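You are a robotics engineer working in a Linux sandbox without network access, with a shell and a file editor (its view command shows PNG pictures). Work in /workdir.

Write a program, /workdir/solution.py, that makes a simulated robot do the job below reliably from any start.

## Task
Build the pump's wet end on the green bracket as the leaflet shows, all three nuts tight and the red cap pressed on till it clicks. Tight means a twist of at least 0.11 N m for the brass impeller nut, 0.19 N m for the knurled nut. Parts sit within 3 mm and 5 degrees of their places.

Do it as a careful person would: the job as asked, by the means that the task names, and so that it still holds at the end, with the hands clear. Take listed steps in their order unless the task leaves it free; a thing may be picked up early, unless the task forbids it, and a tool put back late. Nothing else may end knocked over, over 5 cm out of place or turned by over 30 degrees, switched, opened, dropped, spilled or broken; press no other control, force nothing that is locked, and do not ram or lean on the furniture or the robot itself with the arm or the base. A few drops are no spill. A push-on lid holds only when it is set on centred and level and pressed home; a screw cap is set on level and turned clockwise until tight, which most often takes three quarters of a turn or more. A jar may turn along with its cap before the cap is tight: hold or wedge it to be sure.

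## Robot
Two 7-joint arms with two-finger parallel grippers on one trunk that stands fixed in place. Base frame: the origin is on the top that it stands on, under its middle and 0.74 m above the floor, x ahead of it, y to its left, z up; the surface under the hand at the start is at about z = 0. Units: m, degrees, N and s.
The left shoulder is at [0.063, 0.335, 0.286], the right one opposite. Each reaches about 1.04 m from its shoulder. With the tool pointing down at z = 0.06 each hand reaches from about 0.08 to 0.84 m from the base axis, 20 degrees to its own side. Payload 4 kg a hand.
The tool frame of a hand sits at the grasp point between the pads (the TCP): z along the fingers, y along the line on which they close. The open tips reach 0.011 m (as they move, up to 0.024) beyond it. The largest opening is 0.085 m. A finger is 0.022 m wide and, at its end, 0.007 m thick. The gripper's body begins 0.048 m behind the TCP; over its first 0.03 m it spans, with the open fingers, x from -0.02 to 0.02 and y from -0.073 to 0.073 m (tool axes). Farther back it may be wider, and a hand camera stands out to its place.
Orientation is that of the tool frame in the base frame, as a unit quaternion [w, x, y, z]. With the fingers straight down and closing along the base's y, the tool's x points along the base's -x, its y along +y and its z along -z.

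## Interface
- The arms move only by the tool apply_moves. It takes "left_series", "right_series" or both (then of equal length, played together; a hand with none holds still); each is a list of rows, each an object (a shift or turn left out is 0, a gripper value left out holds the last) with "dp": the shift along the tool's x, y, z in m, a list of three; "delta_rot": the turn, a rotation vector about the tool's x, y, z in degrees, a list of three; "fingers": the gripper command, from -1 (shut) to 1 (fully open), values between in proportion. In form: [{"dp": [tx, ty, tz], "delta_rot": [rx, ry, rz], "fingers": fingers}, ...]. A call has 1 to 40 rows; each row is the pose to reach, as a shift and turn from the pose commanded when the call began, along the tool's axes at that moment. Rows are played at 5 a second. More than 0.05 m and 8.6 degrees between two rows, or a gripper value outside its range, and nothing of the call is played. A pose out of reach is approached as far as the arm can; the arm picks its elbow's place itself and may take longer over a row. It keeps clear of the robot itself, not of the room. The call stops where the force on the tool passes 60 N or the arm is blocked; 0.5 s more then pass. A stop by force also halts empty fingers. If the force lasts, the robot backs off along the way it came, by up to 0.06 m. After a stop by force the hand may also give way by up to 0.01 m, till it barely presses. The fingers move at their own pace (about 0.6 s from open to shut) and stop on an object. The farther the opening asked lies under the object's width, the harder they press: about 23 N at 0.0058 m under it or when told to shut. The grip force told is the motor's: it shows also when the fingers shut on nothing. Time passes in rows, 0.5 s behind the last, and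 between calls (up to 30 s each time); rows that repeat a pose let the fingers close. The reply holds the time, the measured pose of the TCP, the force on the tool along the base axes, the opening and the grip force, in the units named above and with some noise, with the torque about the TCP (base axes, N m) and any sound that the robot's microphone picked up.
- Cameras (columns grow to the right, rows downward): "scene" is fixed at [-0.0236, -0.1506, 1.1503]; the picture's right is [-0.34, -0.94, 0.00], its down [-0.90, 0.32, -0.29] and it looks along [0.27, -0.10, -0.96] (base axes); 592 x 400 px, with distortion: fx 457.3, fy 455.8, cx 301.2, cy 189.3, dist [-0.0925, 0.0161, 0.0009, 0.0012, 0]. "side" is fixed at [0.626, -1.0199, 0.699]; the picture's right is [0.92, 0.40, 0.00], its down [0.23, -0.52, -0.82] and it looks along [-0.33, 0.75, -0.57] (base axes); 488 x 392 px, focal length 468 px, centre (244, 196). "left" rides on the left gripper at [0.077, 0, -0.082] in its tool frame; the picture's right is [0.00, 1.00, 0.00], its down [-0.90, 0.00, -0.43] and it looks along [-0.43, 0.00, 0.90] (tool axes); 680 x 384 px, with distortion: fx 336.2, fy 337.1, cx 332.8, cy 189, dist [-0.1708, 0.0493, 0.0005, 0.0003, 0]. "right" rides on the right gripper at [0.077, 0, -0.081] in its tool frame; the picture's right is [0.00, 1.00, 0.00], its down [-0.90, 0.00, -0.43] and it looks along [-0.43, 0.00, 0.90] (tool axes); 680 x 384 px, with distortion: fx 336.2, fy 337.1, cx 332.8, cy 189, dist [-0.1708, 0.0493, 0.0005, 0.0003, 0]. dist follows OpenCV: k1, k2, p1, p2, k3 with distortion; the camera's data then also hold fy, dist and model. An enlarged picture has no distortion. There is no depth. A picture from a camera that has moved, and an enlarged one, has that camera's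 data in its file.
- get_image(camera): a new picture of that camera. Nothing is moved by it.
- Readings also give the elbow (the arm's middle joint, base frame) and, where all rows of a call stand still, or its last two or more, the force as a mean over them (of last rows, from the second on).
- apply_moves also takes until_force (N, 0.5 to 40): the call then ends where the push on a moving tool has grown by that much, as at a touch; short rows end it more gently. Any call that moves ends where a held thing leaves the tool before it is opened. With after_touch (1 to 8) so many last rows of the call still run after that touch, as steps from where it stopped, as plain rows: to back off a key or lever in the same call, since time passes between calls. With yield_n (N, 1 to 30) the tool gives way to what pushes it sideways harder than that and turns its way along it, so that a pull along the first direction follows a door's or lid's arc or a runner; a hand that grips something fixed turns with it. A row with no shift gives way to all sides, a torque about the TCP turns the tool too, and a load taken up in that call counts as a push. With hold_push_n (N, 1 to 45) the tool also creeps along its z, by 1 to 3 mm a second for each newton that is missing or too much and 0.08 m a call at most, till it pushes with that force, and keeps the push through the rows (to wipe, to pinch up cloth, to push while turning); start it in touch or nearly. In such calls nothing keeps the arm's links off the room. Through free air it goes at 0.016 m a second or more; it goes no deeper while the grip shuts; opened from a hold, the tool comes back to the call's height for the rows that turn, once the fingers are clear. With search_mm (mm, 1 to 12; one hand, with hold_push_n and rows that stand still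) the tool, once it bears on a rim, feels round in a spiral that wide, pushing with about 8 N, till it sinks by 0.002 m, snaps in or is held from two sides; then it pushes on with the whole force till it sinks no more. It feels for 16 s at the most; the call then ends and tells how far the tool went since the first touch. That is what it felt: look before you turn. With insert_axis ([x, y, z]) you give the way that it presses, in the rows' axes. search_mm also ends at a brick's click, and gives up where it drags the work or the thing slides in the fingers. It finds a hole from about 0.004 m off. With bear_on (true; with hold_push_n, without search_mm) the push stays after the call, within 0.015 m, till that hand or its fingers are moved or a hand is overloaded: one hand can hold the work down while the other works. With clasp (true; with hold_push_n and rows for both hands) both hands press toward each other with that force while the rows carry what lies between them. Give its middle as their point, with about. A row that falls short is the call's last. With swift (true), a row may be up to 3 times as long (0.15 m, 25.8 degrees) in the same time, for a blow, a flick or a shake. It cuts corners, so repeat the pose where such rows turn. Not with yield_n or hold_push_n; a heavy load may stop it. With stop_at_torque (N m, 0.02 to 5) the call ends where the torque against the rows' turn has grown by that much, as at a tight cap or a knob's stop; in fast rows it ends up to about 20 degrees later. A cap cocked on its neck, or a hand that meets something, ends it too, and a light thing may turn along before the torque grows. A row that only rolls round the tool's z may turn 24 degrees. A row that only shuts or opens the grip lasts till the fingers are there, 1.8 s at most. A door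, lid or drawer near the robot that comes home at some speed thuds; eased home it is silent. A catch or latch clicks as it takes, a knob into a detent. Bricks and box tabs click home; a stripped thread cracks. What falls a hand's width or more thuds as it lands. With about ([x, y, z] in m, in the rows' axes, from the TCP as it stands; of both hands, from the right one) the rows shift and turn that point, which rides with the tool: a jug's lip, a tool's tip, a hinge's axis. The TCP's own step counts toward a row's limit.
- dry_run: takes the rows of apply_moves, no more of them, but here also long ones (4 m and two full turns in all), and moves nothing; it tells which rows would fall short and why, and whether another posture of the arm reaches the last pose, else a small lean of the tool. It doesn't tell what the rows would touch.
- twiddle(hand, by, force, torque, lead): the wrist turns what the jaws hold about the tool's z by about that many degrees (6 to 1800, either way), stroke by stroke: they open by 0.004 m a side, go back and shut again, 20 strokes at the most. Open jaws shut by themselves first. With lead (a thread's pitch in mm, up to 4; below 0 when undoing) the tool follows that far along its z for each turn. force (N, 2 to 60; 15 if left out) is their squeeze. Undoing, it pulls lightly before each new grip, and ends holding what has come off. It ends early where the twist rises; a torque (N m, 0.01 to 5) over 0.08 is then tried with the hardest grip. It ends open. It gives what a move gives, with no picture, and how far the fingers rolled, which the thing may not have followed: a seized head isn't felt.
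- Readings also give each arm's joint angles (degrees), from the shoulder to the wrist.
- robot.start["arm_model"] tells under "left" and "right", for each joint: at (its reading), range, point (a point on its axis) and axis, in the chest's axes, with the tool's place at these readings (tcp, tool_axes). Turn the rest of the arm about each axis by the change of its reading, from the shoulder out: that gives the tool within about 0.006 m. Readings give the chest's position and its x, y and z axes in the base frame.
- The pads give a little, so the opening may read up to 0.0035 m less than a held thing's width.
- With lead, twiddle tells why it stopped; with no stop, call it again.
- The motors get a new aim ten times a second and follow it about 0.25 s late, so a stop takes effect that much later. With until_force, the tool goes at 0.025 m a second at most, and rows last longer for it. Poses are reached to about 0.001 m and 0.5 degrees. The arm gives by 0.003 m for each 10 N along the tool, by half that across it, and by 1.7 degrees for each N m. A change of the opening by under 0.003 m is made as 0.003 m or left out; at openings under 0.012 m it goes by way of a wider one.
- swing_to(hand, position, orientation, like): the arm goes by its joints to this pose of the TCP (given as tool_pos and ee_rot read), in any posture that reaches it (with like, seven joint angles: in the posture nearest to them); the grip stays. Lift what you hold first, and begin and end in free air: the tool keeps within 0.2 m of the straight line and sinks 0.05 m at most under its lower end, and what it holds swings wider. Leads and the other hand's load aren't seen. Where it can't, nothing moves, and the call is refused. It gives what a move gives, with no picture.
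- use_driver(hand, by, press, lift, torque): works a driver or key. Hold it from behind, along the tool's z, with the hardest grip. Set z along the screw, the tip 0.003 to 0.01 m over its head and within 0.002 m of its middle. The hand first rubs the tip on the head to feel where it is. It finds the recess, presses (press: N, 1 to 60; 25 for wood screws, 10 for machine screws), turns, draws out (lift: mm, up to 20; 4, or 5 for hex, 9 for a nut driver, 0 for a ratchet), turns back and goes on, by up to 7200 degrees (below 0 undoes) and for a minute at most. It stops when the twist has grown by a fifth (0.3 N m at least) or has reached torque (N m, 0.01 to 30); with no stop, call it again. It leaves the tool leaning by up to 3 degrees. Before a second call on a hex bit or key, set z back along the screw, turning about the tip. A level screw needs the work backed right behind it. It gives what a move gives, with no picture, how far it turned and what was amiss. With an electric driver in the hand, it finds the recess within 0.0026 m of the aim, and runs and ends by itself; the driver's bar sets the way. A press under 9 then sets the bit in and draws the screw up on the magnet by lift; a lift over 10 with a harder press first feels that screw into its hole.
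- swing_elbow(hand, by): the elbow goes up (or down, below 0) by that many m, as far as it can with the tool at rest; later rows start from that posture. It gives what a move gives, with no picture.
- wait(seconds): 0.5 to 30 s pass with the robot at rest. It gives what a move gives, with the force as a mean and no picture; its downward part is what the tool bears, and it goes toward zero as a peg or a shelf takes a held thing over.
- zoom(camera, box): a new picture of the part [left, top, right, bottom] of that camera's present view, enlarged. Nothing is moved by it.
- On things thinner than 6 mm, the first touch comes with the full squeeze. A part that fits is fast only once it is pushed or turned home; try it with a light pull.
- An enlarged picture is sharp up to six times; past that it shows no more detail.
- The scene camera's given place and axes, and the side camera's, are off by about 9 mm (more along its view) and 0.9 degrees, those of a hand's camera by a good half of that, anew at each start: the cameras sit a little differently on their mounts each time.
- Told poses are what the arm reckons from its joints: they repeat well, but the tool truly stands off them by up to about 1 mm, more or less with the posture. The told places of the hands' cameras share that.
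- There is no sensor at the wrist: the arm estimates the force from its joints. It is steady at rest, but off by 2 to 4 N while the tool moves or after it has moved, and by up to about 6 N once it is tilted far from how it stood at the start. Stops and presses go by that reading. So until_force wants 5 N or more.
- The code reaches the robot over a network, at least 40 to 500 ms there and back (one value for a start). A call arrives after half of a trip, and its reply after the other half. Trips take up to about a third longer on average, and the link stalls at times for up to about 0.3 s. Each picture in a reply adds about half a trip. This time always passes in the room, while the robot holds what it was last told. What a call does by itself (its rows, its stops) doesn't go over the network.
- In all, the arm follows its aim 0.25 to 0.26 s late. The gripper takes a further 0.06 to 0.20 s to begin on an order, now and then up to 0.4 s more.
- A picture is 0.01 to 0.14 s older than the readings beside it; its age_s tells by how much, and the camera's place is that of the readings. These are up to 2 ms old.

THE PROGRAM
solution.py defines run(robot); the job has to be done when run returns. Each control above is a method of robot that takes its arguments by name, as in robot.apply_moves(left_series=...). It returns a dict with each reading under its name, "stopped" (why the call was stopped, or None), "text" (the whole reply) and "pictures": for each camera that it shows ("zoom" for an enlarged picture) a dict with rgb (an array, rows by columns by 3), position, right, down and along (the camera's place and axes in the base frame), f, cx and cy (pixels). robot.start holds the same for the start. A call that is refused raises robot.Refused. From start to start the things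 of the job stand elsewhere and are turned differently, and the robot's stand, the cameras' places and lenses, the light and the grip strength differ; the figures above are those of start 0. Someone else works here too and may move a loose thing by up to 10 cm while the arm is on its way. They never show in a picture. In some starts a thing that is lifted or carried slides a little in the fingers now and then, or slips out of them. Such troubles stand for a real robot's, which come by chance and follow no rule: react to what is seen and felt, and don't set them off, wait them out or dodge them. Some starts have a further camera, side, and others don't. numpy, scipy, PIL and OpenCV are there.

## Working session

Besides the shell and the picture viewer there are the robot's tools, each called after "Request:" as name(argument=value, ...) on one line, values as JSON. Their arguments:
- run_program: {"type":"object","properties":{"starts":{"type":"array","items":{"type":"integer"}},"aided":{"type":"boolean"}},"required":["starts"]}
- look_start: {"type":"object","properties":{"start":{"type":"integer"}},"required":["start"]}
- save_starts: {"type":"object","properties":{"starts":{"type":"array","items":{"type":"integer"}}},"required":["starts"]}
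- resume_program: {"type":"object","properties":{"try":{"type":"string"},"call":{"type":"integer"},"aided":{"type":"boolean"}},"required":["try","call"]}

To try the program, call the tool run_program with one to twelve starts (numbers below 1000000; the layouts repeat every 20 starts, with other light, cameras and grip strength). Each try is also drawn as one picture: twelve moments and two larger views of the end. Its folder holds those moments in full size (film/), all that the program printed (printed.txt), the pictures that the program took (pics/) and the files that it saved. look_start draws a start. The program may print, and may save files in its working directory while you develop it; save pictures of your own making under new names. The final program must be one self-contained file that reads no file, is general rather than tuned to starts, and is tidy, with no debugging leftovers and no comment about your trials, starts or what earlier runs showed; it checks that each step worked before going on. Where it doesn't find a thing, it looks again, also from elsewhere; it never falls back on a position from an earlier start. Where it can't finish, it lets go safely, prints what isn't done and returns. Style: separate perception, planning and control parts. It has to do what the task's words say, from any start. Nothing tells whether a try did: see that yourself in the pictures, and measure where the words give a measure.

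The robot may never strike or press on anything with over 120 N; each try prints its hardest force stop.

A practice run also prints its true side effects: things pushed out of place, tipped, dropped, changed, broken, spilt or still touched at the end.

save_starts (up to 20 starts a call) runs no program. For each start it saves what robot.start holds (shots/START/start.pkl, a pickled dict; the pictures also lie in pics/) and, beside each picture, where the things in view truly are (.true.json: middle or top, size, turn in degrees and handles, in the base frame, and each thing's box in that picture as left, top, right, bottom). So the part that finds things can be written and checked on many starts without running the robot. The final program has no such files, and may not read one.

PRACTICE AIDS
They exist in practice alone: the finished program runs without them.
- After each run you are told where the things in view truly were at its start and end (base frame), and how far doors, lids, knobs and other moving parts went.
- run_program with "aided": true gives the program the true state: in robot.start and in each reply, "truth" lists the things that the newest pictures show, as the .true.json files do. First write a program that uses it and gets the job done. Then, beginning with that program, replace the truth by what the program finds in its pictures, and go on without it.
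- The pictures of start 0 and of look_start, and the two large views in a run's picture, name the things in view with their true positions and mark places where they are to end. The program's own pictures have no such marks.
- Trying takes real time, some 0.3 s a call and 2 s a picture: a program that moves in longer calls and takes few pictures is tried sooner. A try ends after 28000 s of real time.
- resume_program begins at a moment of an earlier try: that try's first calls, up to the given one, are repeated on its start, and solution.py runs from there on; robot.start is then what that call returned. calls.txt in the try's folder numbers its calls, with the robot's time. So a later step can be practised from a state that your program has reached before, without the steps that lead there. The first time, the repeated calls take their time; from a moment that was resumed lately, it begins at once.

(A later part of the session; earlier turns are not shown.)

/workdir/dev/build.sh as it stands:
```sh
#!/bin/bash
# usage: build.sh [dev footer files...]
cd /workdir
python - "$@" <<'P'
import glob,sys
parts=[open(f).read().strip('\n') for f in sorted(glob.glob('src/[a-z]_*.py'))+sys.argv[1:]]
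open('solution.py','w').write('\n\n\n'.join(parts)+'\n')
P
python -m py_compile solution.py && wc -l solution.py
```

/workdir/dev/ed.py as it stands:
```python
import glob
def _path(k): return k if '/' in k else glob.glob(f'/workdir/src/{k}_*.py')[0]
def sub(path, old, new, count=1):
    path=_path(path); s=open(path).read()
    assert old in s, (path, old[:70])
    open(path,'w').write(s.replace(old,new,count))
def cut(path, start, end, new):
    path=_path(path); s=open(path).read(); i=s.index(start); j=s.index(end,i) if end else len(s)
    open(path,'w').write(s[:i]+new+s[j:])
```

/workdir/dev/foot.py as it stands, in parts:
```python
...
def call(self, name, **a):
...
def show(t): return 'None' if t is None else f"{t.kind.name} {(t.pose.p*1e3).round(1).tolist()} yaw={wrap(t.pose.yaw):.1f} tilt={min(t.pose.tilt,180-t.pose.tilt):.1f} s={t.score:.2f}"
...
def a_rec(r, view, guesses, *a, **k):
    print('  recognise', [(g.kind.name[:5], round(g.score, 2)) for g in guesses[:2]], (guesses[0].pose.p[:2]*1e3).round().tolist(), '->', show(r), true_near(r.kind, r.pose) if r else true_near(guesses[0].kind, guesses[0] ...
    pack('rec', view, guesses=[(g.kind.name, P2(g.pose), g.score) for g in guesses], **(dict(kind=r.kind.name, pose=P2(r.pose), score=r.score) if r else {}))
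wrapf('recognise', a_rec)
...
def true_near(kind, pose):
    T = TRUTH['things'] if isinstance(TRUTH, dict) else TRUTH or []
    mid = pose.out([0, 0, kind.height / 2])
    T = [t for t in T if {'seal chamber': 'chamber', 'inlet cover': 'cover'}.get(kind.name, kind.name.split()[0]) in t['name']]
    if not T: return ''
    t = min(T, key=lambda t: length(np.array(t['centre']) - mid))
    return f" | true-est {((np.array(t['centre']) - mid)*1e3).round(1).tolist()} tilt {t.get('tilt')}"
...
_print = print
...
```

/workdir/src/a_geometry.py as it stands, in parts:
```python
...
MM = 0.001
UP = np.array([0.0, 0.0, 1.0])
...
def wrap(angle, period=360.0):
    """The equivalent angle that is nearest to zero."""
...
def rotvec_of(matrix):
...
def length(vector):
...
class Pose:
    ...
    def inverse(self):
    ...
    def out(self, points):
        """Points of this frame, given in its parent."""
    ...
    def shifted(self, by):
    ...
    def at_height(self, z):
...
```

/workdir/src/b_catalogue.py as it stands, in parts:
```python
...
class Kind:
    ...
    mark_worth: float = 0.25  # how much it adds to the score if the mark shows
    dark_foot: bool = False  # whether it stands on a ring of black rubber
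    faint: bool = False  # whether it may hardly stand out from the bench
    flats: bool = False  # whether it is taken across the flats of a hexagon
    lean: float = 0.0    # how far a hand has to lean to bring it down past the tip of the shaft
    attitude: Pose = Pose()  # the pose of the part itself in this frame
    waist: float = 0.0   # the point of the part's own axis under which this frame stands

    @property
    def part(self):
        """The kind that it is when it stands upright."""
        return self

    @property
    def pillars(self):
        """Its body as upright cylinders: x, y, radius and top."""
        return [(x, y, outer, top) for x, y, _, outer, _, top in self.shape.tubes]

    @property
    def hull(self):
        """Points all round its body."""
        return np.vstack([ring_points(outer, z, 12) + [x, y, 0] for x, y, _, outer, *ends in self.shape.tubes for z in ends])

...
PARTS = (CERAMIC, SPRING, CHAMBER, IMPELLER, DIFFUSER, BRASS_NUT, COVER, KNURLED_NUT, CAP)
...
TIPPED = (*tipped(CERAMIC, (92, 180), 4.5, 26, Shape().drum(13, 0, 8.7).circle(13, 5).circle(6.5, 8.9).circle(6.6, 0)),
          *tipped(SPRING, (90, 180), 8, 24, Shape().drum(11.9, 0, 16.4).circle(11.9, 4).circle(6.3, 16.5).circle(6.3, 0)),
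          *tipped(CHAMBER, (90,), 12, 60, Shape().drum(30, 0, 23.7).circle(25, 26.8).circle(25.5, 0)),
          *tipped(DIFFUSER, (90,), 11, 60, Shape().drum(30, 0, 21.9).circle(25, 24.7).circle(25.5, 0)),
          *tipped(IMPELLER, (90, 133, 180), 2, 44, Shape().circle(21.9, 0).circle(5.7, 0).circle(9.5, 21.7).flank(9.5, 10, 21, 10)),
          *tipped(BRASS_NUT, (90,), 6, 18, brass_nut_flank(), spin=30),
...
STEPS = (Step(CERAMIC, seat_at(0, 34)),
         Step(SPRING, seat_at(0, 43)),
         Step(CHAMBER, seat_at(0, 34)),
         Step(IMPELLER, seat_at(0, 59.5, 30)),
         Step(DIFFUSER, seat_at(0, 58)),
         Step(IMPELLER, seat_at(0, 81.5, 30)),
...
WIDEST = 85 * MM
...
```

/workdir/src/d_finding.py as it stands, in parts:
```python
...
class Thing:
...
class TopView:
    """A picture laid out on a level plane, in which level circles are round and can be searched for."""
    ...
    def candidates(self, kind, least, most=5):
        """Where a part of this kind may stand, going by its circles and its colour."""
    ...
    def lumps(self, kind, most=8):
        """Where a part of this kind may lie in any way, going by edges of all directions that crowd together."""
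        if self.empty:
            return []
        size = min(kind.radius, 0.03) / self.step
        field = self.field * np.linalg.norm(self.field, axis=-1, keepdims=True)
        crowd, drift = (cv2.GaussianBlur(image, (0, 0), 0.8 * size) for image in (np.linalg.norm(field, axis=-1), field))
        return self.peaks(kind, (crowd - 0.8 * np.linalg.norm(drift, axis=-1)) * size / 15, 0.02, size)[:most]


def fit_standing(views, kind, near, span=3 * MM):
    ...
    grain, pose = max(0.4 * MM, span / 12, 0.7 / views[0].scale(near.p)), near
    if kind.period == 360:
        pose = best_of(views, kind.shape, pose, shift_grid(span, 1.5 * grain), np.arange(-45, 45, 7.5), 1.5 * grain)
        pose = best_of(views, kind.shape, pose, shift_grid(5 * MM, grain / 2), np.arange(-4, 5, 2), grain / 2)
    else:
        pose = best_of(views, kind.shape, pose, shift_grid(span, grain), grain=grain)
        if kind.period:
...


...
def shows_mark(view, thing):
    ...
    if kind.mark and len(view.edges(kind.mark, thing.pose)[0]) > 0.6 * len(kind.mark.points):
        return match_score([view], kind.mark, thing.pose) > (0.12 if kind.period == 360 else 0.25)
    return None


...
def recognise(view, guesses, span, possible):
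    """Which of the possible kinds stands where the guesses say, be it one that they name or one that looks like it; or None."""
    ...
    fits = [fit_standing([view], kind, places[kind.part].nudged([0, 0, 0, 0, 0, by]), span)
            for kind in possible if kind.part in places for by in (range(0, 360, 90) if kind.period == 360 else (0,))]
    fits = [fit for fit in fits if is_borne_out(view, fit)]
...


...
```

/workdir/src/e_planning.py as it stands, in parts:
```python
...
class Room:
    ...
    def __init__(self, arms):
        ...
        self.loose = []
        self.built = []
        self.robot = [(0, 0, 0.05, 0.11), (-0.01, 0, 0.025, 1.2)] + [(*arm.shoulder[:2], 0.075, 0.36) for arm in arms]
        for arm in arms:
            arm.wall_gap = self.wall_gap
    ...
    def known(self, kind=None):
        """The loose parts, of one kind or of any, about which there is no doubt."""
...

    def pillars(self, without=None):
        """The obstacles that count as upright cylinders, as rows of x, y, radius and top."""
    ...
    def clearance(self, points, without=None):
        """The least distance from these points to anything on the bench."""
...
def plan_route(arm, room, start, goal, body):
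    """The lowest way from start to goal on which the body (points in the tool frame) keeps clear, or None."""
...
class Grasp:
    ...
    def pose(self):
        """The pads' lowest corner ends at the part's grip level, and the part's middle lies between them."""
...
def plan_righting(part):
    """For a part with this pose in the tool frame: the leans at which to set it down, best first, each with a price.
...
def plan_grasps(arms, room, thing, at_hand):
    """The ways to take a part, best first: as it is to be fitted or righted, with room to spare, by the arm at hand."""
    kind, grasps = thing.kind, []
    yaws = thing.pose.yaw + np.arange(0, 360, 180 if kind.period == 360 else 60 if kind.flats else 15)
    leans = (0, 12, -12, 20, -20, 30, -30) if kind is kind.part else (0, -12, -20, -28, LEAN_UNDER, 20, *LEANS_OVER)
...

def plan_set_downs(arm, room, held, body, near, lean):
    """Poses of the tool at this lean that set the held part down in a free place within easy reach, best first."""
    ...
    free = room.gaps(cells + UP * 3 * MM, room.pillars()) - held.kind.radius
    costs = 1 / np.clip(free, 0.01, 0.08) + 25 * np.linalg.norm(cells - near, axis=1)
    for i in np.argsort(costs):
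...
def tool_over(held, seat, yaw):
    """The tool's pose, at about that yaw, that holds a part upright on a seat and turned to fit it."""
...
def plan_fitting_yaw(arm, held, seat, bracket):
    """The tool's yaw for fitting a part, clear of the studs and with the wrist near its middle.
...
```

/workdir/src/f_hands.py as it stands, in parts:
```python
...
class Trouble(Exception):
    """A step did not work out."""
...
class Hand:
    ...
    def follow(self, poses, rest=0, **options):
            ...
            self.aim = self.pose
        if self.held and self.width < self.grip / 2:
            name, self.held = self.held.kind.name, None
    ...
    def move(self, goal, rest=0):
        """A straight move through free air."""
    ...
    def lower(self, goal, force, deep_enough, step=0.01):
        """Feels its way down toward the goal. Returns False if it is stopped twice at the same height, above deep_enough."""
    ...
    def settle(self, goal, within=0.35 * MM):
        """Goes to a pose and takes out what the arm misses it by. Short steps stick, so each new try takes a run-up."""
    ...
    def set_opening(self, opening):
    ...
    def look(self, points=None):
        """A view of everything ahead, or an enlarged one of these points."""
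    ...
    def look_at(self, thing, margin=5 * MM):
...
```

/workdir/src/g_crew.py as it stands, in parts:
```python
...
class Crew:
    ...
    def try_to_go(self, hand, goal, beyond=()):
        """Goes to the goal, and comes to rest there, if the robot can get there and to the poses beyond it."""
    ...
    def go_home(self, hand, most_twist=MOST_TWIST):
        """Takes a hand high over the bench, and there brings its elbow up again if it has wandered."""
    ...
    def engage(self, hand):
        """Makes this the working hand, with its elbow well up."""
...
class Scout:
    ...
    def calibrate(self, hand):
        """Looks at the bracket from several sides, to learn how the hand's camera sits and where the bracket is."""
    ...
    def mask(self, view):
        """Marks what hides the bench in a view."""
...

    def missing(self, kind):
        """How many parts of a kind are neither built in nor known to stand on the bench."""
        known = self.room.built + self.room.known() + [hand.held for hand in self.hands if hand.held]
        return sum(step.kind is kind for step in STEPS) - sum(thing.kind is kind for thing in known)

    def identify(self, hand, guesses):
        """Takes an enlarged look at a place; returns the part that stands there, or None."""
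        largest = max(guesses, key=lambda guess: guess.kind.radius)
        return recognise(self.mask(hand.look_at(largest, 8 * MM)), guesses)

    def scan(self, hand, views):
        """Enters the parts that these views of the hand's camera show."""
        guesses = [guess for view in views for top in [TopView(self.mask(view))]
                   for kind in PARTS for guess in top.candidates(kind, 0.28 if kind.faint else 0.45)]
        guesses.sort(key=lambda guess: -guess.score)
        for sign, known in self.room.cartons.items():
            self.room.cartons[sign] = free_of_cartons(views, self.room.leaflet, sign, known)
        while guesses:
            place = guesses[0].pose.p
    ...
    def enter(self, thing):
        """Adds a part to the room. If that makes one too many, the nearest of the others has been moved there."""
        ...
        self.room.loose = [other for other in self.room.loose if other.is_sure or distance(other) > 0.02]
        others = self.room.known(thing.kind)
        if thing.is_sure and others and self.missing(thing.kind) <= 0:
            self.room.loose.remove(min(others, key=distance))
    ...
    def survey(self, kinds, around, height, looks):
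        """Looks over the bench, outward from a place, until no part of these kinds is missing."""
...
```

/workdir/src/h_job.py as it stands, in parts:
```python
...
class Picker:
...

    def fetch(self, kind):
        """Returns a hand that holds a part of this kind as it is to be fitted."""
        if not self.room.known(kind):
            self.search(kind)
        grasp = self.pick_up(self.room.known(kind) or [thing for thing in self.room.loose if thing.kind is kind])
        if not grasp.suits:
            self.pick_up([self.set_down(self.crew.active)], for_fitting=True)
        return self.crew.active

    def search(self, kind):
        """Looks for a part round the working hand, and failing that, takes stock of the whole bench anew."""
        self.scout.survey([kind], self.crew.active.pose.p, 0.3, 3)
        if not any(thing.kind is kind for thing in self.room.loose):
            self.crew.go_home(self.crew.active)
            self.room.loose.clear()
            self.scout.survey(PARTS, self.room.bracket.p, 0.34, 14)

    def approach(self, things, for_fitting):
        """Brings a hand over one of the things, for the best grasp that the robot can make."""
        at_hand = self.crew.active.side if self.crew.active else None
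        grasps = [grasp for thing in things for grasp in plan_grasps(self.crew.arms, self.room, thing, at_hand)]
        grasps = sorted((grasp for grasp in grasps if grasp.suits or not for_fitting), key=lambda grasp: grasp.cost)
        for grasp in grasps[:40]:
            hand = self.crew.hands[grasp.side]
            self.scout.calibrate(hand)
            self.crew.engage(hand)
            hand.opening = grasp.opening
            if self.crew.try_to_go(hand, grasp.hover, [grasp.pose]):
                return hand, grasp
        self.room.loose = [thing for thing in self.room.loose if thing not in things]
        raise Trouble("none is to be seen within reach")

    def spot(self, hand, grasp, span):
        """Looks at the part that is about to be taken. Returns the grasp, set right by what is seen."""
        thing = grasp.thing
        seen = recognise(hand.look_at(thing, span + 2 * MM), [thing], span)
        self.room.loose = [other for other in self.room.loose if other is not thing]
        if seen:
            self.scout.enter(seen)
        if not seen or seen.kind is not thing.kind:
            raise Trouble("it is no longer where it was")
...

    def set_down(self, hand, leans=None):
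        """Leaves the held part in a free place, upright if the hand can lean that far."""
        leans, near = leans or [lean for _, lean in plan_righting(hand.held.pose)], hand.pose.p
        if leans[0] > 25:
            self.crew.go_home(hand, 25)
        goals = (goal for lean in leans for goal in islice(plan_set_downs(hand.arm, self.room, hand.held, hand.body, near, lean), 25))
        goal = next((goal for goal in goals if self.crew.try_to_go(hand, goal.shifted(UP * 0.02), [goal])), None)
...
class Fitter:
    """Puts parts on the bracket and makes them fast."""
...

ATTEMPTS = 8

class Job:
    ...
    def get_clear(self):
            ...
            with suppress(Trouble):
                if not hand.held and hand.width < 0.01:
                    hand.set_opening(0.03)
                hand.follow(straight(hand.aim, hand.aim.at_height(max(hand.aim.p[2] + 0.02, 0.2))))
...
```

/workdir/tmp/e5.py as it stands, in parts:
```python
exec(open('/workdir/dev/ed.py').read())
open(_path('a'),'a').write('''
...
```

View /workdir/tmp/c.png

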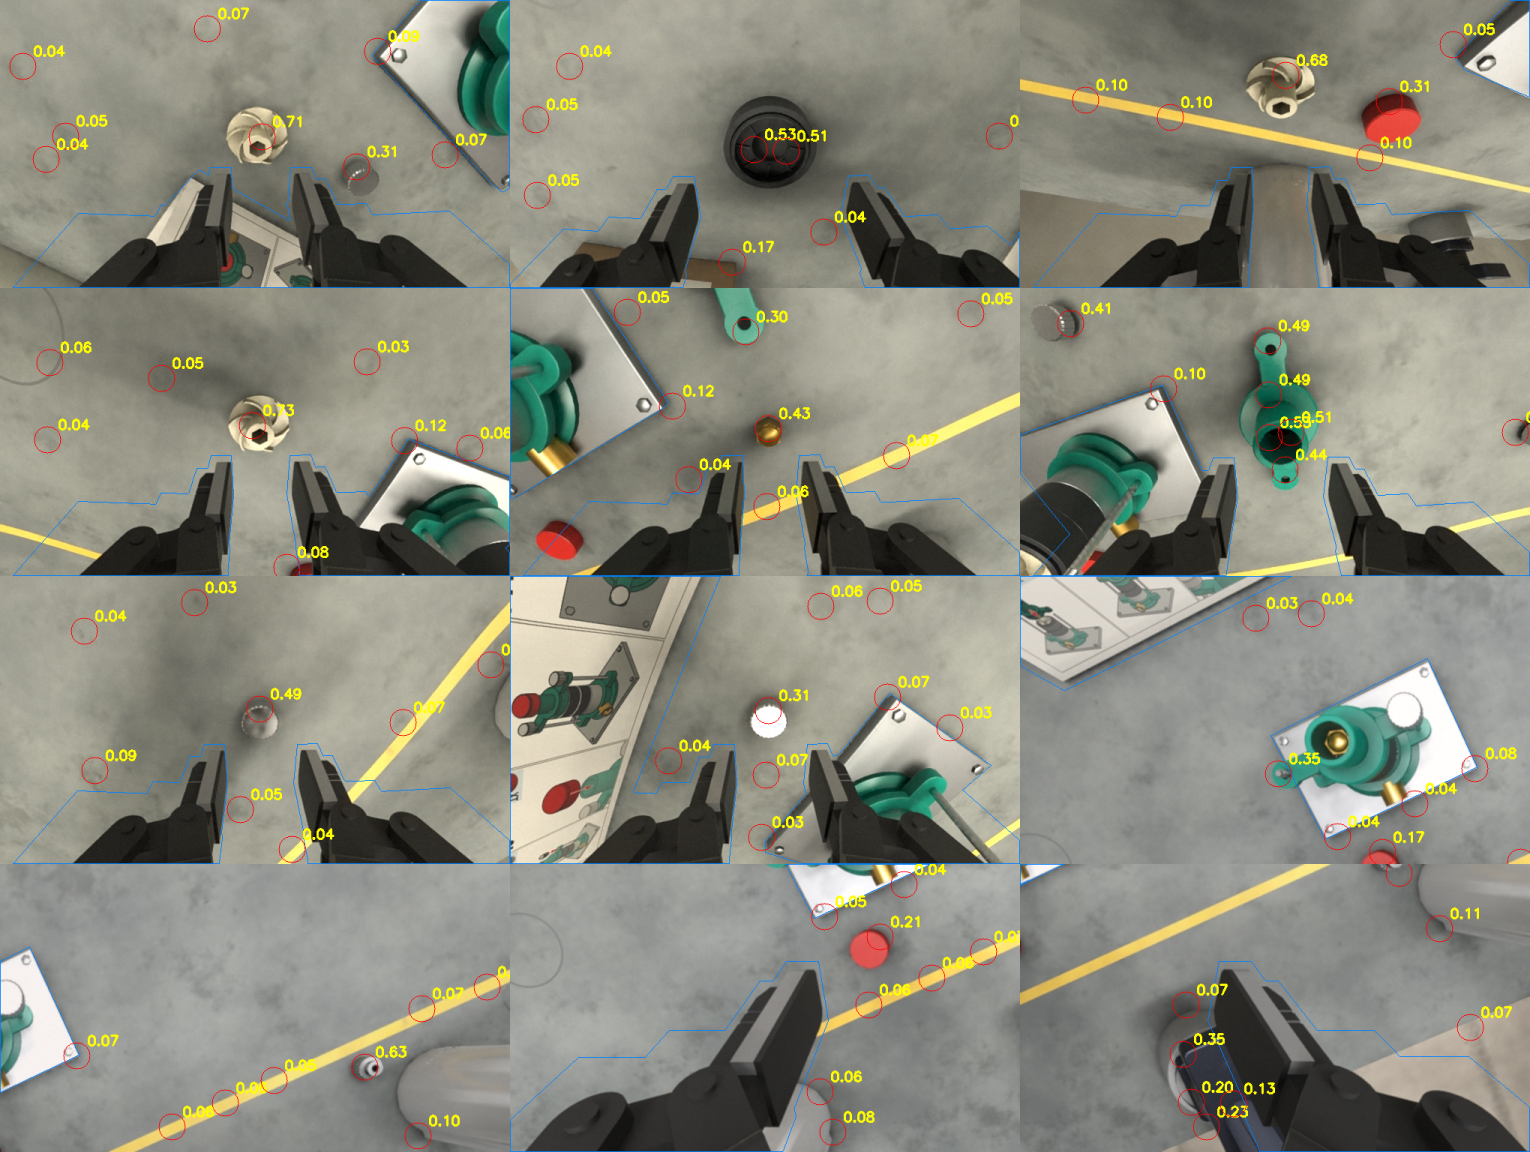

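```bash
cd /workdir && cat > tmp/e.py <<'E'
exec(open('/workdir/dev/ed.py').read())
sub('d','size / 15, 0.02, size)','size / 15, 0.15, size)')
sub('e','''        self.built = []
''','''        self.built = []
        self.upset = set()  # the kinds of which a part may have fallen over
''')
sub('e','''    def pillars(self, without''','''    def unbuilt(self, kind):
        return sum(step.kind is kind for step in STEPS) - sum(thing.kind is kind for thing in self.built)

    def possible(self):
        """The kinds that can still be on the bench, in all the ways that they may lie there."""
        return [kind for kind in PARTS + TIPPED if self.unbuilt(kind.part) and (kind in PARTS or kind.part in self.upset)]

    def pillars(self, without''')
sub('e','def plan_set_downs(arm, room, held, body, near, lean):','def plan_set_downs(arm, room, held, body, lean):')
sub('e','np.linalg.norm(cells - near, axis=1)','np.linalg.norm(cells - room.bracket.p, axis=1)')
cut('g','    def missing(self, kind):','        guesses.sort(','''    def missing(self, kind):
        """How many parts of a kind are neither built in nor known to be on the bench."""
        return self.room.unbuilt(kind) - len(self.room.known(kind))

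    def identify(self, hand, guesses):
        """Takes an enlarged look at a place; returns the part that stands there, or None."""
        largest = max(guesses, key=lambda guess: guess.kind.radius)
        span = 12 * MM if any(guess.kind in self.room.upset for guess in guesses) else 4 * MM
        return recognise(self.mask(hand.look_at(largest, span + 4 * MM)), guesses, span, self.room.possible())

    def scan(self, hand, views):
        """Enters the parts that these views of the hand's camera show."""
        guesses = []
        for top, kind in product([TopView(self.mask(view)) for view in views], filter(self.room.unbuilt, PARTS)):
            guesses += top.candidates(kind, 0.28 if kind.faint else 0.45)
            if kind in self.room.upset and self.missing(kind) > 0:
                guesses += top.lumps(kind)
''')
sub('g','''        others = self.room.known(thing.kind)
        if thing.is_sure and others and self.missing(thing.kind) <= 0:''','''        others = self.room.known(thing.kind.part)
        if thing.is_sure and others and self.missing(thing.kind.part) <= 0:''')
cut('h','    def fetch(self, kind):','''    def set_down(''','''    def fetch(self, kind):
        """Returns a hand that holds a part of this kind as it is to be fitted; till then, it is set down and taken anew."""
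        if self.scout.missing(kind) > 0:
            self.search(kind)
        things = self.room.known(kind) or [thing for thing in self.room.loose if thing.kind.part is kind]
        for _ in range(4):
            if self.pick_up(things).suits:
                return self.crew.active
            things = [self.set_down(self.crew.active)]
        raise Trouble("it cannot be taken as it has to be fitted")

    def search(self, kind):
        """Looks for a part round the working hand, and failing that, takes stock of the whole bench anew."""
        self.room.upset.add(kind)
        self.scout.survey([kind], self.crew.active.pose.p, 0.3, 3)
        if not any(thing.kind.part is kind for thing in self.room.loose):
            self.crew.go_home(self.crew.active)
            self.room.loose.clear()
            self.scout.survey(PARTS, self.room.bracket.p, 0.34, 14)

    def approach(self, things):
        """Brings a hand over one of the things, for the best grasp that the robot can make."""
        at_hand = self.crew.active.side if self.crew.active else None
        grasps = [grasp for thing in things for grasp in plan_grasps(self.crew.arms, self.room, thing, at_hand)]
        for grasp in sorted(grasps, key=lambda grasp: grasp.cost)[:40]:
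            hand = self.crew.hands[grasp.side]
            self.scout.calibrate(hand)
            self.crew.engage(hand)
            hand.opening = grasp.opening
            if self.crew.try_to_go(hand, grasp.hover, [grasp.pose]):
                return hand, grasp
        self.room.loose = [thing for thing in self.room.loose if thing not in things]
        raise Trouble("none is to be seen within reach")

    def spot(self, hand, grasp, span, possible):
        """Looks at the part that is about to be taken. Returns the grasp, set right by what is seen."""
        thing, kind = grasp.thing, grasp.thing.kind
        seen = recognise(hand.look_at(thing, span + 2 * MM), [thing], span, possible)
        self.room.loose = [other for other in self.room.loose if other is not thing]
        if seen:
            self.scout.enter(seen)
        if not seen or seen.kind is not kind or kind.lies and abs(wrap(seen.pose.yaw - thing.pose.yaw)) > 25:
            raise Trouble("it is no longer as it was")
        yaw = grasp.yaw + (wrap(seen.pose.yaw - grasp.yaw, 60) if kind.flats or kind.lies else 0)
        return replace(grasp, thing=seen, yaw=yaw)

    def pick_up(self, things):
        hand, grasp = self.approach(things)
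        kind = grasp.thing.kind
        grasp = self.spot(hand, grasp, 8 * MM, self.room.possible())
        self.scout.scan(hand, [hand.look()])
        if self.room.clearance(grasp.pose.out(hand.body), grasp.thing) < -MM:
            raise Trouble("something stands in the way")
        hand.settle(grasp.pose.shifted(UP * (kind.height - kind.grip_level + 0.006)), within=0.7 * MM)
        if kind in PARTS:
            grasp = self.spot(hand, grasp, 3 * MM, [kind])
        if not hand.lower(grasp.pose, 8, grasp.pose.p[2] + MM):
            raise Trouble("the fingers met something")
        hand.move(hand.aim, rest=1)
        thing = self.spot(hand, grasp, 2 * MM, [kind]).thing if kind in PARTS else grasp.thing
        hand.set_opening(0)
        self.room.loose = [other for other in self.room.loose if other is not thing]
        if abs(hand.width - kind.grip_width) > 4 * MM:
            hand.set_opening(grasp.opening)
            raise Trouble("the fingers missed it")
        hand.held, hand.grip = Thing(kind.part, hand.pose.inverse() @ thing.pose @ kind.attitude), hand.width
        hand.held.pose.p[1] = 0
        hand.move(grasp.hover)
        return grasp

''')
sub('h','leans, near = leans or [lean for _, lean in plan_righting(hand.held.pose)], hand.pose.p','leans = leans or [lean for _, lean in plan_righting(hand.held.pose)]')
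sub('h','hand.body, near, lean)','hand.body, lean)')
sub('h','ATTEMPTS = 8','ATTEMPTS = 12')
sub('h','''                if not hand.held and hand.width < 0.01:
                    hand.set_opening(0.03)''','''                if not hand.held and hand.opening < 0.02:
                    hand.set_opening(0.03)''')
sub('f','if self.held and self.width < self.grip / 2:','if self.held and (self.width < self.grip / 2 or "left the tool" in str(stopped)):')
sub('b','''    @property
    def pillars(self):''','''    @property
    def lies(self):
        """Whether it lies on its side."""
        return 45 < self.attitude.tilt < 170

    @property
    def pillars(self):''')
sub('d','    if kind.period == 360:\n','    if kind.lies:\n')
sub('d','0.12 if kind.period == 360','0.12 if kind.lies')
sub('d','if kind.period == 360 else (0,)','if kind.lies else (0,)')
sub('e','180 if kind.period == 360 else','180 if kind.lies else')
E
python tmp/e.py; grep -n "period == 360" src/*.py
cat > tmp/drop.py <<'E'
# dev only: practise the recovery by letting go of chosen parts on the way
DROPS = dict(globals().get('DROPS') or {})
_line_up = Fitter.line_up
_rng = np.random.default_rng(int(time.time()))
def line_up(self, hand, step):
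    i = STEPS.index(step)
    if i in DROPS:
        share = DROPS.pop(i); seat = hand.bracket @ step.seat
        goal = tool_over(hand.held, seat.at_height(step.entry + 0.015), plan_fitting_yaw(hand.arm, hand.held, seat, hand.bracket))
        route = plan_route(hand.arm, self.room, hand.aim, goal, hand.body)
        n = min(len(route) - 1, int(len(route) * share))
        while n > 0 and length(rotvec_of(hand.aim.R.T @ route[n].R)) > 160 or n > 36: n -= 1
        poses = route[:n + 3]
        rows = hand.rows(poses)
        for row in rows[hand.side + '_series'][n:]: row['fingers'] = float(min(1, 2 * (hand.grip + .004) / WIDEST - 1))
        hand.link.call('apply_moves', **rows); hand.aim = hand.pose; hand.held = None; hand.opening = hand.width
        _print('DROPPED', step.kind.name, (hand.pose.p * 1e3).round(), 'from bracket', round(length((hand.pose.p - hand.bracket.p)[:2]) * 1e3))
        raise Trouble('it left the fingers')
    return _line_up(self, hand, step)
Fitter.line_up = line_up
E
sed -i "s/    T = \[t for t in T if {'seal chamber': 'chamber', 'inlet cover': 'cover'}.get(kind.name, kind.name.split()\[0\]) in t\['name'\]\]/    T = [t for t in T if {'seal chamber': 'chamber', 'inlet cover': 'cover'}.get(kind.name, kind.name.split()[0]) in t['name']]/; s/return 'None' if t is None else f\"{t.kind.name} /return 'None' if t is None else f\"{t.kind.name}{round(t.kind.attitude.tilt) or ''} /; s/dict(kind=r.kind.name, pose=P2(r.pose), score=r.score) if r/dict(kind=r.kind.name, lie=round(r.kind.attitude.tilt), pose=P2(r.pose), score=r.score) if r/" dev/foot.py
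echo "DROPS={0:.3,1:.3,3:.4,4:.2,8:.3,10:.2,11:.4,12:.3}" > tmp/d.py; dev/build.sh dev/dbg.py dev/foot.py tmp/d.py tmp/drop.py
```

```text
2257 solution.py
```

Request:
run_program(starts=[50,51,52,53], aided=true)

```text
start 50: the program ran to its end; ended at 768 s after 660 calls; force stops 0; side effects: none; picture: runs/026_start50/film.png
truly, at the start (base frame, m): ceramic seal ring middle [0.415, 0.143, 0.005], turned 41.0 degrees; spring seal middle [0.06, 0.07, 0.008], turned -20.0 degrees; steel seal chamber middle [0.404, -0.166, 0.014], turned 40.0 degrees; impeller middle [0.301, 0.112, 0.011], turned -37.0 degrees; impeller middle [0.169, 0.008, 0.011], turned -166.0 degrees; impeller middle [0.259, -0.096, 0.011], turned 19.0 degrees; diffuser ring middle [0.444, -0.075, 0.013], turned -88.0 degrees; diffuser ring middle [0.673, -0.025, 0.013], turned -78.0 degrees; inlet cover middle [0.768, 0.114, 0.027], turned -39.0 degrees; brass impeller nut middle [0.741, -0.079, 0.008], turned 153.0 degrees; knurled nut middle [0.522, 0.154, 0.009], turned -173.0 degrees; knurled nut middle [0.603, -0.031, 0.009], turned -100.0 degrees; red dust cap middle [0.622, -0.168, 0.008], turned -14.0 degrees; leaflet middle [0.431, 0.307, 0.133], turned -4.0 degrees
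truly, at the end (base frame, m): ceramic seal ring middle [0.4, 0.019, 0.038], turned 119.0 degrees; spring seal middle [0.4, 0.02, 0.051], turned -64.0 degrees; steel seal chamber middle [0.4, 0.02, 0.048], turned 55.0 degrees; impeller middle [0.4, 0.02, 0.093], turned 180.0 degrees; impeller middle [0.4, 0.02, 0.115], turned 60.0 degrees; impeller middle [0.4, 0.02, 0.071], turned 4.0 degrees; diffuser ring middle [0.4, 0.018, 0.093], turned -8.0 degrees; diffuser ring middle [0.4, 0.019, 0.071], turned -33.0 degrees; inlet cover middle [0.768, 0.114, 0.027], turned -39.0 degrees; brass impeller nut middle [0.741, -0.079, 0.008], turned 153.0 degrees; knurled nut middle [0.522, 0.154, 0.009], turned -173.0 degrees; knurled nut middle [0.603, -0.031, 0.009], turned -100.0 degrees; red dust cap middle [0.622, -0.168, 0.008], turned -14.0 degrees; leaflet middle [0.431, 0.307, 0.133], turned -4.0 degrees
DROPPED ceramic seal ring [511.  14. 148.] from bracket 111
Trouble with the ceramic seal ring: it left the fingers.
Trouble with the ceramic seal ring: it is no longer as it was.
DROPPED spring seal [ 326. -191.  148.] from bracket 224
Trouble with the spring seal: it left the fingers.
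DROPPED impeller [296. -88. 188.] from bracket 150
Trouble with the impeller: it left the fingers.
DROPPED diffuser ring [584. -38. 220.] from bracket 193
Trouble with the diffuser ring: it left the fingers.
Trouble with the brass nut: it is no longer as it was.
Trouble with the brass nut: it is no longer as it was.
Trouble with the brass nut: it is no longer as it was.
Trouble with the brass nut: it is no longer as it was.
Trouble with the brass nut: it is no longer as it was.
Trouble with the brass nut: it is no longer as it was.
Trouble with the brass nut: it is no longer as it was.
Trouble with the brass nut: it is no longer as it was.
Trouble with the brass nut: it is no longer as it was.
Trouble with the brass nut: it is no longer as it was.
Trouble with the brass nut: it is no longer as it was.
Trouble with the brass nut: it is no longer as it was.
Stopping: the brass nut could not be managed.
Not done: brass nut, inlet cover, knurled nut, knurled nut, red cap.
real 638 cpu 117

start 51: the program ran to its end; ended at 1015 s after 995 calls; force stops 0; side effects: none; picture: runs/026_start51/film.png
truly, at the start (base frame, m): ceramic seal ring middle [0.077, 0.157, 0.005], turned 49.0 degrees; spring seal middle [0.172, 0.232, 0.008], turned 122.0 degrees; steel seal chamber middle [-0.065, 0.231, 0.014], turned 109.0 degrees; impeller middle [0.341, 0.022, 0.011], turned 159.0 degrees; impeller middle [0.315, 0.108, 0.011], turned -57.0 degrees; impeller middle [0.033, -0.107, 0.011], turned -72.0 degrees; diffuser ring middle [0.176, -0.09, 0.013], turned -151.0 degrees; diffuser ring middle [0.372, -0.386, 0.013], turned -152.0 degrees; inlet cover middle [0.414, -0.144, 0.027], turned -66.0 degrees; brass impeller nut middle [0.085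, 0.107, 0.008], turned 101.0 degrees; knurled nut middle [0.287, -0.252, 0.009], turned -106.0 degrees; knurled nut middle [0.574, -0.069, 0.009], turned 130.0 degrees; red dust cap middle [0.57, -0.318, 0.008], turned 59.0 degrees; leaflet middle [0.462, 0.216, 0.133], turned -47.0 degrees
truly, at the end (base frame, m): ceramic seal ring middle [0.226, 0.014, 0.039], turned 171.0 degrees; spring seal middle [0.198, -0.213, 0.008], turned 134.0 degrees; steel seal chamber middle [-0.065, 0.231, 0.014], turned 109.0 degrees; impeller middle [0.341, 0.022, 0.011], turned 159.0 degrees; impeller middle [0.315, 0.108, 0.011], turned -57.0 degrees; impeller middle [0.033, -0.107, 0.011], turned -72.0 degrees; diffuser ring middle [0.176, -0.09, 0.013], turned -151.0 degrees; diffuser ring middle [0.372, -0.386, 0.013], turned -152.0 degrees; inlet cover middle [0.414, -0.144, 0.027], turned -66.0 degrees; brass impeller nut middle [0.085, 0.107, 0.008], turned 101.0 degrees; knurled nut middle [0.287, -0.252, 0.009], turned -106.0 degrees; knurled nut middle [0.574, -0.069, 0.009], turned 130.0 degrees; red dust cap middle [0.57, -0.318, 0.008], turned 59.0 degrees
DROPPED ceramic seal ring [459. -80. 141.] from bracket 252
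Trouble with the ceramic seal ring: it left the fingers.
Trouble with the spring seal: it cannot be taken as it has to be fitted.
Trouble with the spring seal: it cannot be taken as it has to be fitted.
Trouble with the spring seal: it cannot be taken as it has to be fitted.
Trouble with the spring seal: it cannot be taken as it has to be fitted.
Trouble with the spring seal: it cannot be taken as it has to be fitted.
Trouble with the spring seal: it cannot be taken as it has to be fitted.
Trouble with the spring seal: it cannot be taken as it has to be fitted.
Trouble with the spring seal: it cannot be taken as it has to be fitted.
Trouble with the spring seal: it cannot be taken as it has to be fitted.
Trouble with the spring seal: it cannot be taken as it has to be fitted.
Trouble with the spring seal: it cannot be taken as it has to be fitted.
Trouble with the spring seal: it cannot be taken as it has to be fitted.
Stopping: the spring seal could not be managed.
Not done: spring seal, seal chamber, impeller, diffuser ring, impeller, diffuser ring, impeller, brass nut, inlet cover, knurled nut, knurled nut, red cap.
real 727 cpu 77

start 52: the program ran to its end; ended at 1525 s after 1061 calls; force stops 0; side effects: none; picture: runs/026_start52/film.png
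truly, at the start (base frame, m): ceramic seal ring middle [0.274, 0.298, 0.005], turned 20.0 degrees; spring seal middle [0.27, -0.077, 0.008], turned -90.0 degrees; steel seal chamber middle [0.427, 0.197, 0.014], turned 118.0 degrees; impeller middle [0.19, 0.36, 0.011], turned 104.0 degrees; impeller middle [0.202, 0.223, 0.011], turned 12.0 degrees; impeller middle [0.101, 0.151, 0.011], turned 59.0 degrees; diffuser ring middle [0.202, -0.26, 0.013], turned -174.0 degrees; diffuser ring middle [0.141, -0.136, 0.013], turned -90.0 degrees; inlet cover middle [0.393, -0.189, 0.027], turned -87.0 degrees; brass impeller nut middle [0.319, -0.154, 0.008], turned 7.0 degrees; knurled nut middle [0.297, -0.306, 0.009], turned 18.0 degrees; knurled nut middle [0.229, -0.184, 0.009], turned 93.0 degrees; red dust cap middle [0.122, 0.059, 0.008], turned -152.0 degrees; leaflet middle [0.587, 0.031, 0.133], turned -90.0 degrees
truly, at the end (base frame, m): ceramic seal ring middle [0.27, 0.05, 0.038], turned 2.0 degrees; spring seal middle [0.27, 0.05, 0.051], turned 6.0 degrees; steel seal chamber middle [0.271, 0.054, 0.051], turned -127.0 degrees; impeller middle [0.27, 0.05, 0.093], turned -30.0 degrees; impeller middle [0.308, 0.179, 0.011], turned 41.0 degrees; impeller middle [0.27, 0.05, 0.071], turned 155.0 degrees; diffuser ring middle [0.269, 0.05, 0.077], turned 154.0 degrees; diffuser ring middle [0.073, -0.25, 0.013], turned 30.0 degrees; inlet cover middle [0.393, -0.189, 0.027], turned -87.0 degrees; brass impeller nut middle [0.319, -0.154, 0.008], turned 7.0 degrees; knurled nut middle [0.297, -0.306, 0.009], turned 18.0 degrees; knurled nut middle [0.229, -0.184, 0.009], turned 93.0 degrees; red dust cap middle [0.122, 0.059, 0.008], turned -152.0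 degrees
DROPPED ceramic seal ring [310. 173. 162.] from bracket 130
Trouble with the ceramic seal ring: it left the fingers.
DROPPED spring seal [234. -84. 143.] from bracket 138
Trouble with the spring seal: it left the fingers.
Trouble with the seal chamber: the seal chamber left the fingers.
Trouble with the impeller: it is no longer as it was.
DROPPED impeller [308. 118. 187.] from bracket 78
Trouble with the impeller: it left the fingers.
Trouble with the impeller: the impeller left the fingers.
DROPPED diffuser ring [ 161. -118.  220.] from bracket 199
Trouble with the diffuser ring: it left the fingers.
Trouble with the diffuser ring: the diffuser ring left the fingers.
Trouble with the diffuser ring: it does not go down.
Trouble with the diffuser ring: it does not go down.
Trouble with the diffuser ring: it does not go down.
Trouble with the diffuser ring: the diffuser ring left the fingers.
Trouble with the diffuser ring: the diffuser ring left the fingers.
Trouble with the diffuser ring: it does not go down.
Trouble with the diffuser ring: it is no longer as it was.
Trouble with the diffuser ring: none is to be seen within reach.
Trouble with the diffuser ring: none is to be seen within reach.
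Trouble with the diffuser ring: none is to be seen within reach.
Trouble with the diffuser ring: none is to be seen within reach.
Trouble with the diffuser ring: none is to be seen within reach.
Trouble with the diffuser ring: none is to be seen within reach.
Trouble with the diffuser ring: none is to be seen within reach.
Trouble with the diffuser ring: none is to be seen within reach.
Trouble with the diffuser ring: none is to be seen within reach.
Trouble with the diffuser ring: none is to be seen within reach.
Trouble with the diffuser ring: none is to be seen within reach.
Stopping: the diffuser ring could not be managed.
Not done: diffuser ring, impeller, brass nut, inlet cover, knurled nut, knurled nut, red cap.
real 1330 cpu 219

start 53: the program ran to its end; ended at 263 s after 195 calls; force stops 0; side effects: none; picture: runs/026_start53/film.png
truly, at the start (base frame, m): ceramic seal ring middle [0.473, -0.084, 0.005], turned 74.0 degrees; spring seal middle [0.403, 0.152, 0.008], turned 164.0 degrees; steel seal chamber middle [0.124, -0.117, 0.014], turned 4.0 degrees; impeller middle [0.171, 0.21, 0.011], turned 12.0 degrees; impeller middle [0.414, -0.017, 0.011], turned 100.0 degrees; impeller middle [0.239, -0.031, 0.011], turned 143.0 degrees; diffuser ring middle [0.417, -0.2, 0.013], turned -76.0 degrees; diffuser ring middle [0.119, -0.565, 0.013], turned -113.0 degrees; inlet cover middle [0.167, -0.392, 0.027], turned -72.0 degrees; brass impeller nut middle [0.42, -0.36, 0.008], turned 39.0 degrees; knurled nut middle [0.222, -0.237, 0.009], turned -12.0 degrees; knurled nut middle [0.132, -0.218, 0.009], turned -89.0 degrees; red dust cap middle [0.443, -0.286, 0.008], turned 155.0 degrees; leaflet middle [0.633, -0.143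, 0.133], turned -90.0 degrees
truly, at the end (base frame, m): ceramic seal ring middle [0.32, -0.2, 0.039], turned -5.0 degrees; spring seal middle [0.444, 0.042, 0.008], turned -89.0 degrees; steel seal chamber middle [0.124, -0.117, 0.014], turned 4.0 degrees; impeller middle [0.171, 0.21, 0.011], turned 12.0 degrees; impeller middle [0.414, -0.017, 0.011], turned 100.0 degrees; impeller middle [0.239, -0.031, 0.011], turned 143.0 degrees; diffuser ring middle [0.417, -0.2, 0.013], turned -76.0 degrees; diffuser ring middle [0.119, -0.565, 0.013], turned -113.0 degrees; inlet cover middle [0.167, -0.392, 0.027], turned -72.0 degrees; brass impeller nut middle [0.42, -0.36, 0.008], turned 39.0 degrees; knurled nut middle [0.222, -0.237, 0.009], turned -12.0 degrees; knurled nut middle [0.132, -0.218, 0.009], turned -89.0 degrees; red dust cap middle [0.443, -0.286, 0.008], turned 155.0 degrees
DROPPED ceramic seal ring [370. -63. 140.] from bracket 145
Trouble with the ceramic seal ring: it left the fingers.
Trouble with the spring seal: it is no longer as it was.
DROPPED spring seal [387.  13. 145.] from bracket 223
Trouble with the spring seal: it left the fingers.
Trouble with the spring seal: it is no longer as it was.
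Trouble with the spring seal: it is no longer as it was.
Trouble with the spring seal: it is no longer as it was.
Trouble with the spring seal: it is no longer as it was.
Trouble with the spring seal: it is no longer as it was.
Trouble with the spring seal: it is no longer as it was.
Trouble with the spring seal: it is no longer as it was.
Trouble with the spring seal: it is no longer as it was.
Trouble with the spring seal: it is no longer as it was.
Trouble with the spring seal: it is no longer as it was.
Stopping: the spring seal could not be managed.
Not done: spring seal, seal chamber, impeller, diffuser ring, impeller, diffuser ring, impeller, brass nut, inlet cover, knurled nut, knurled nut, red cap.
real 230 cpu 49
```

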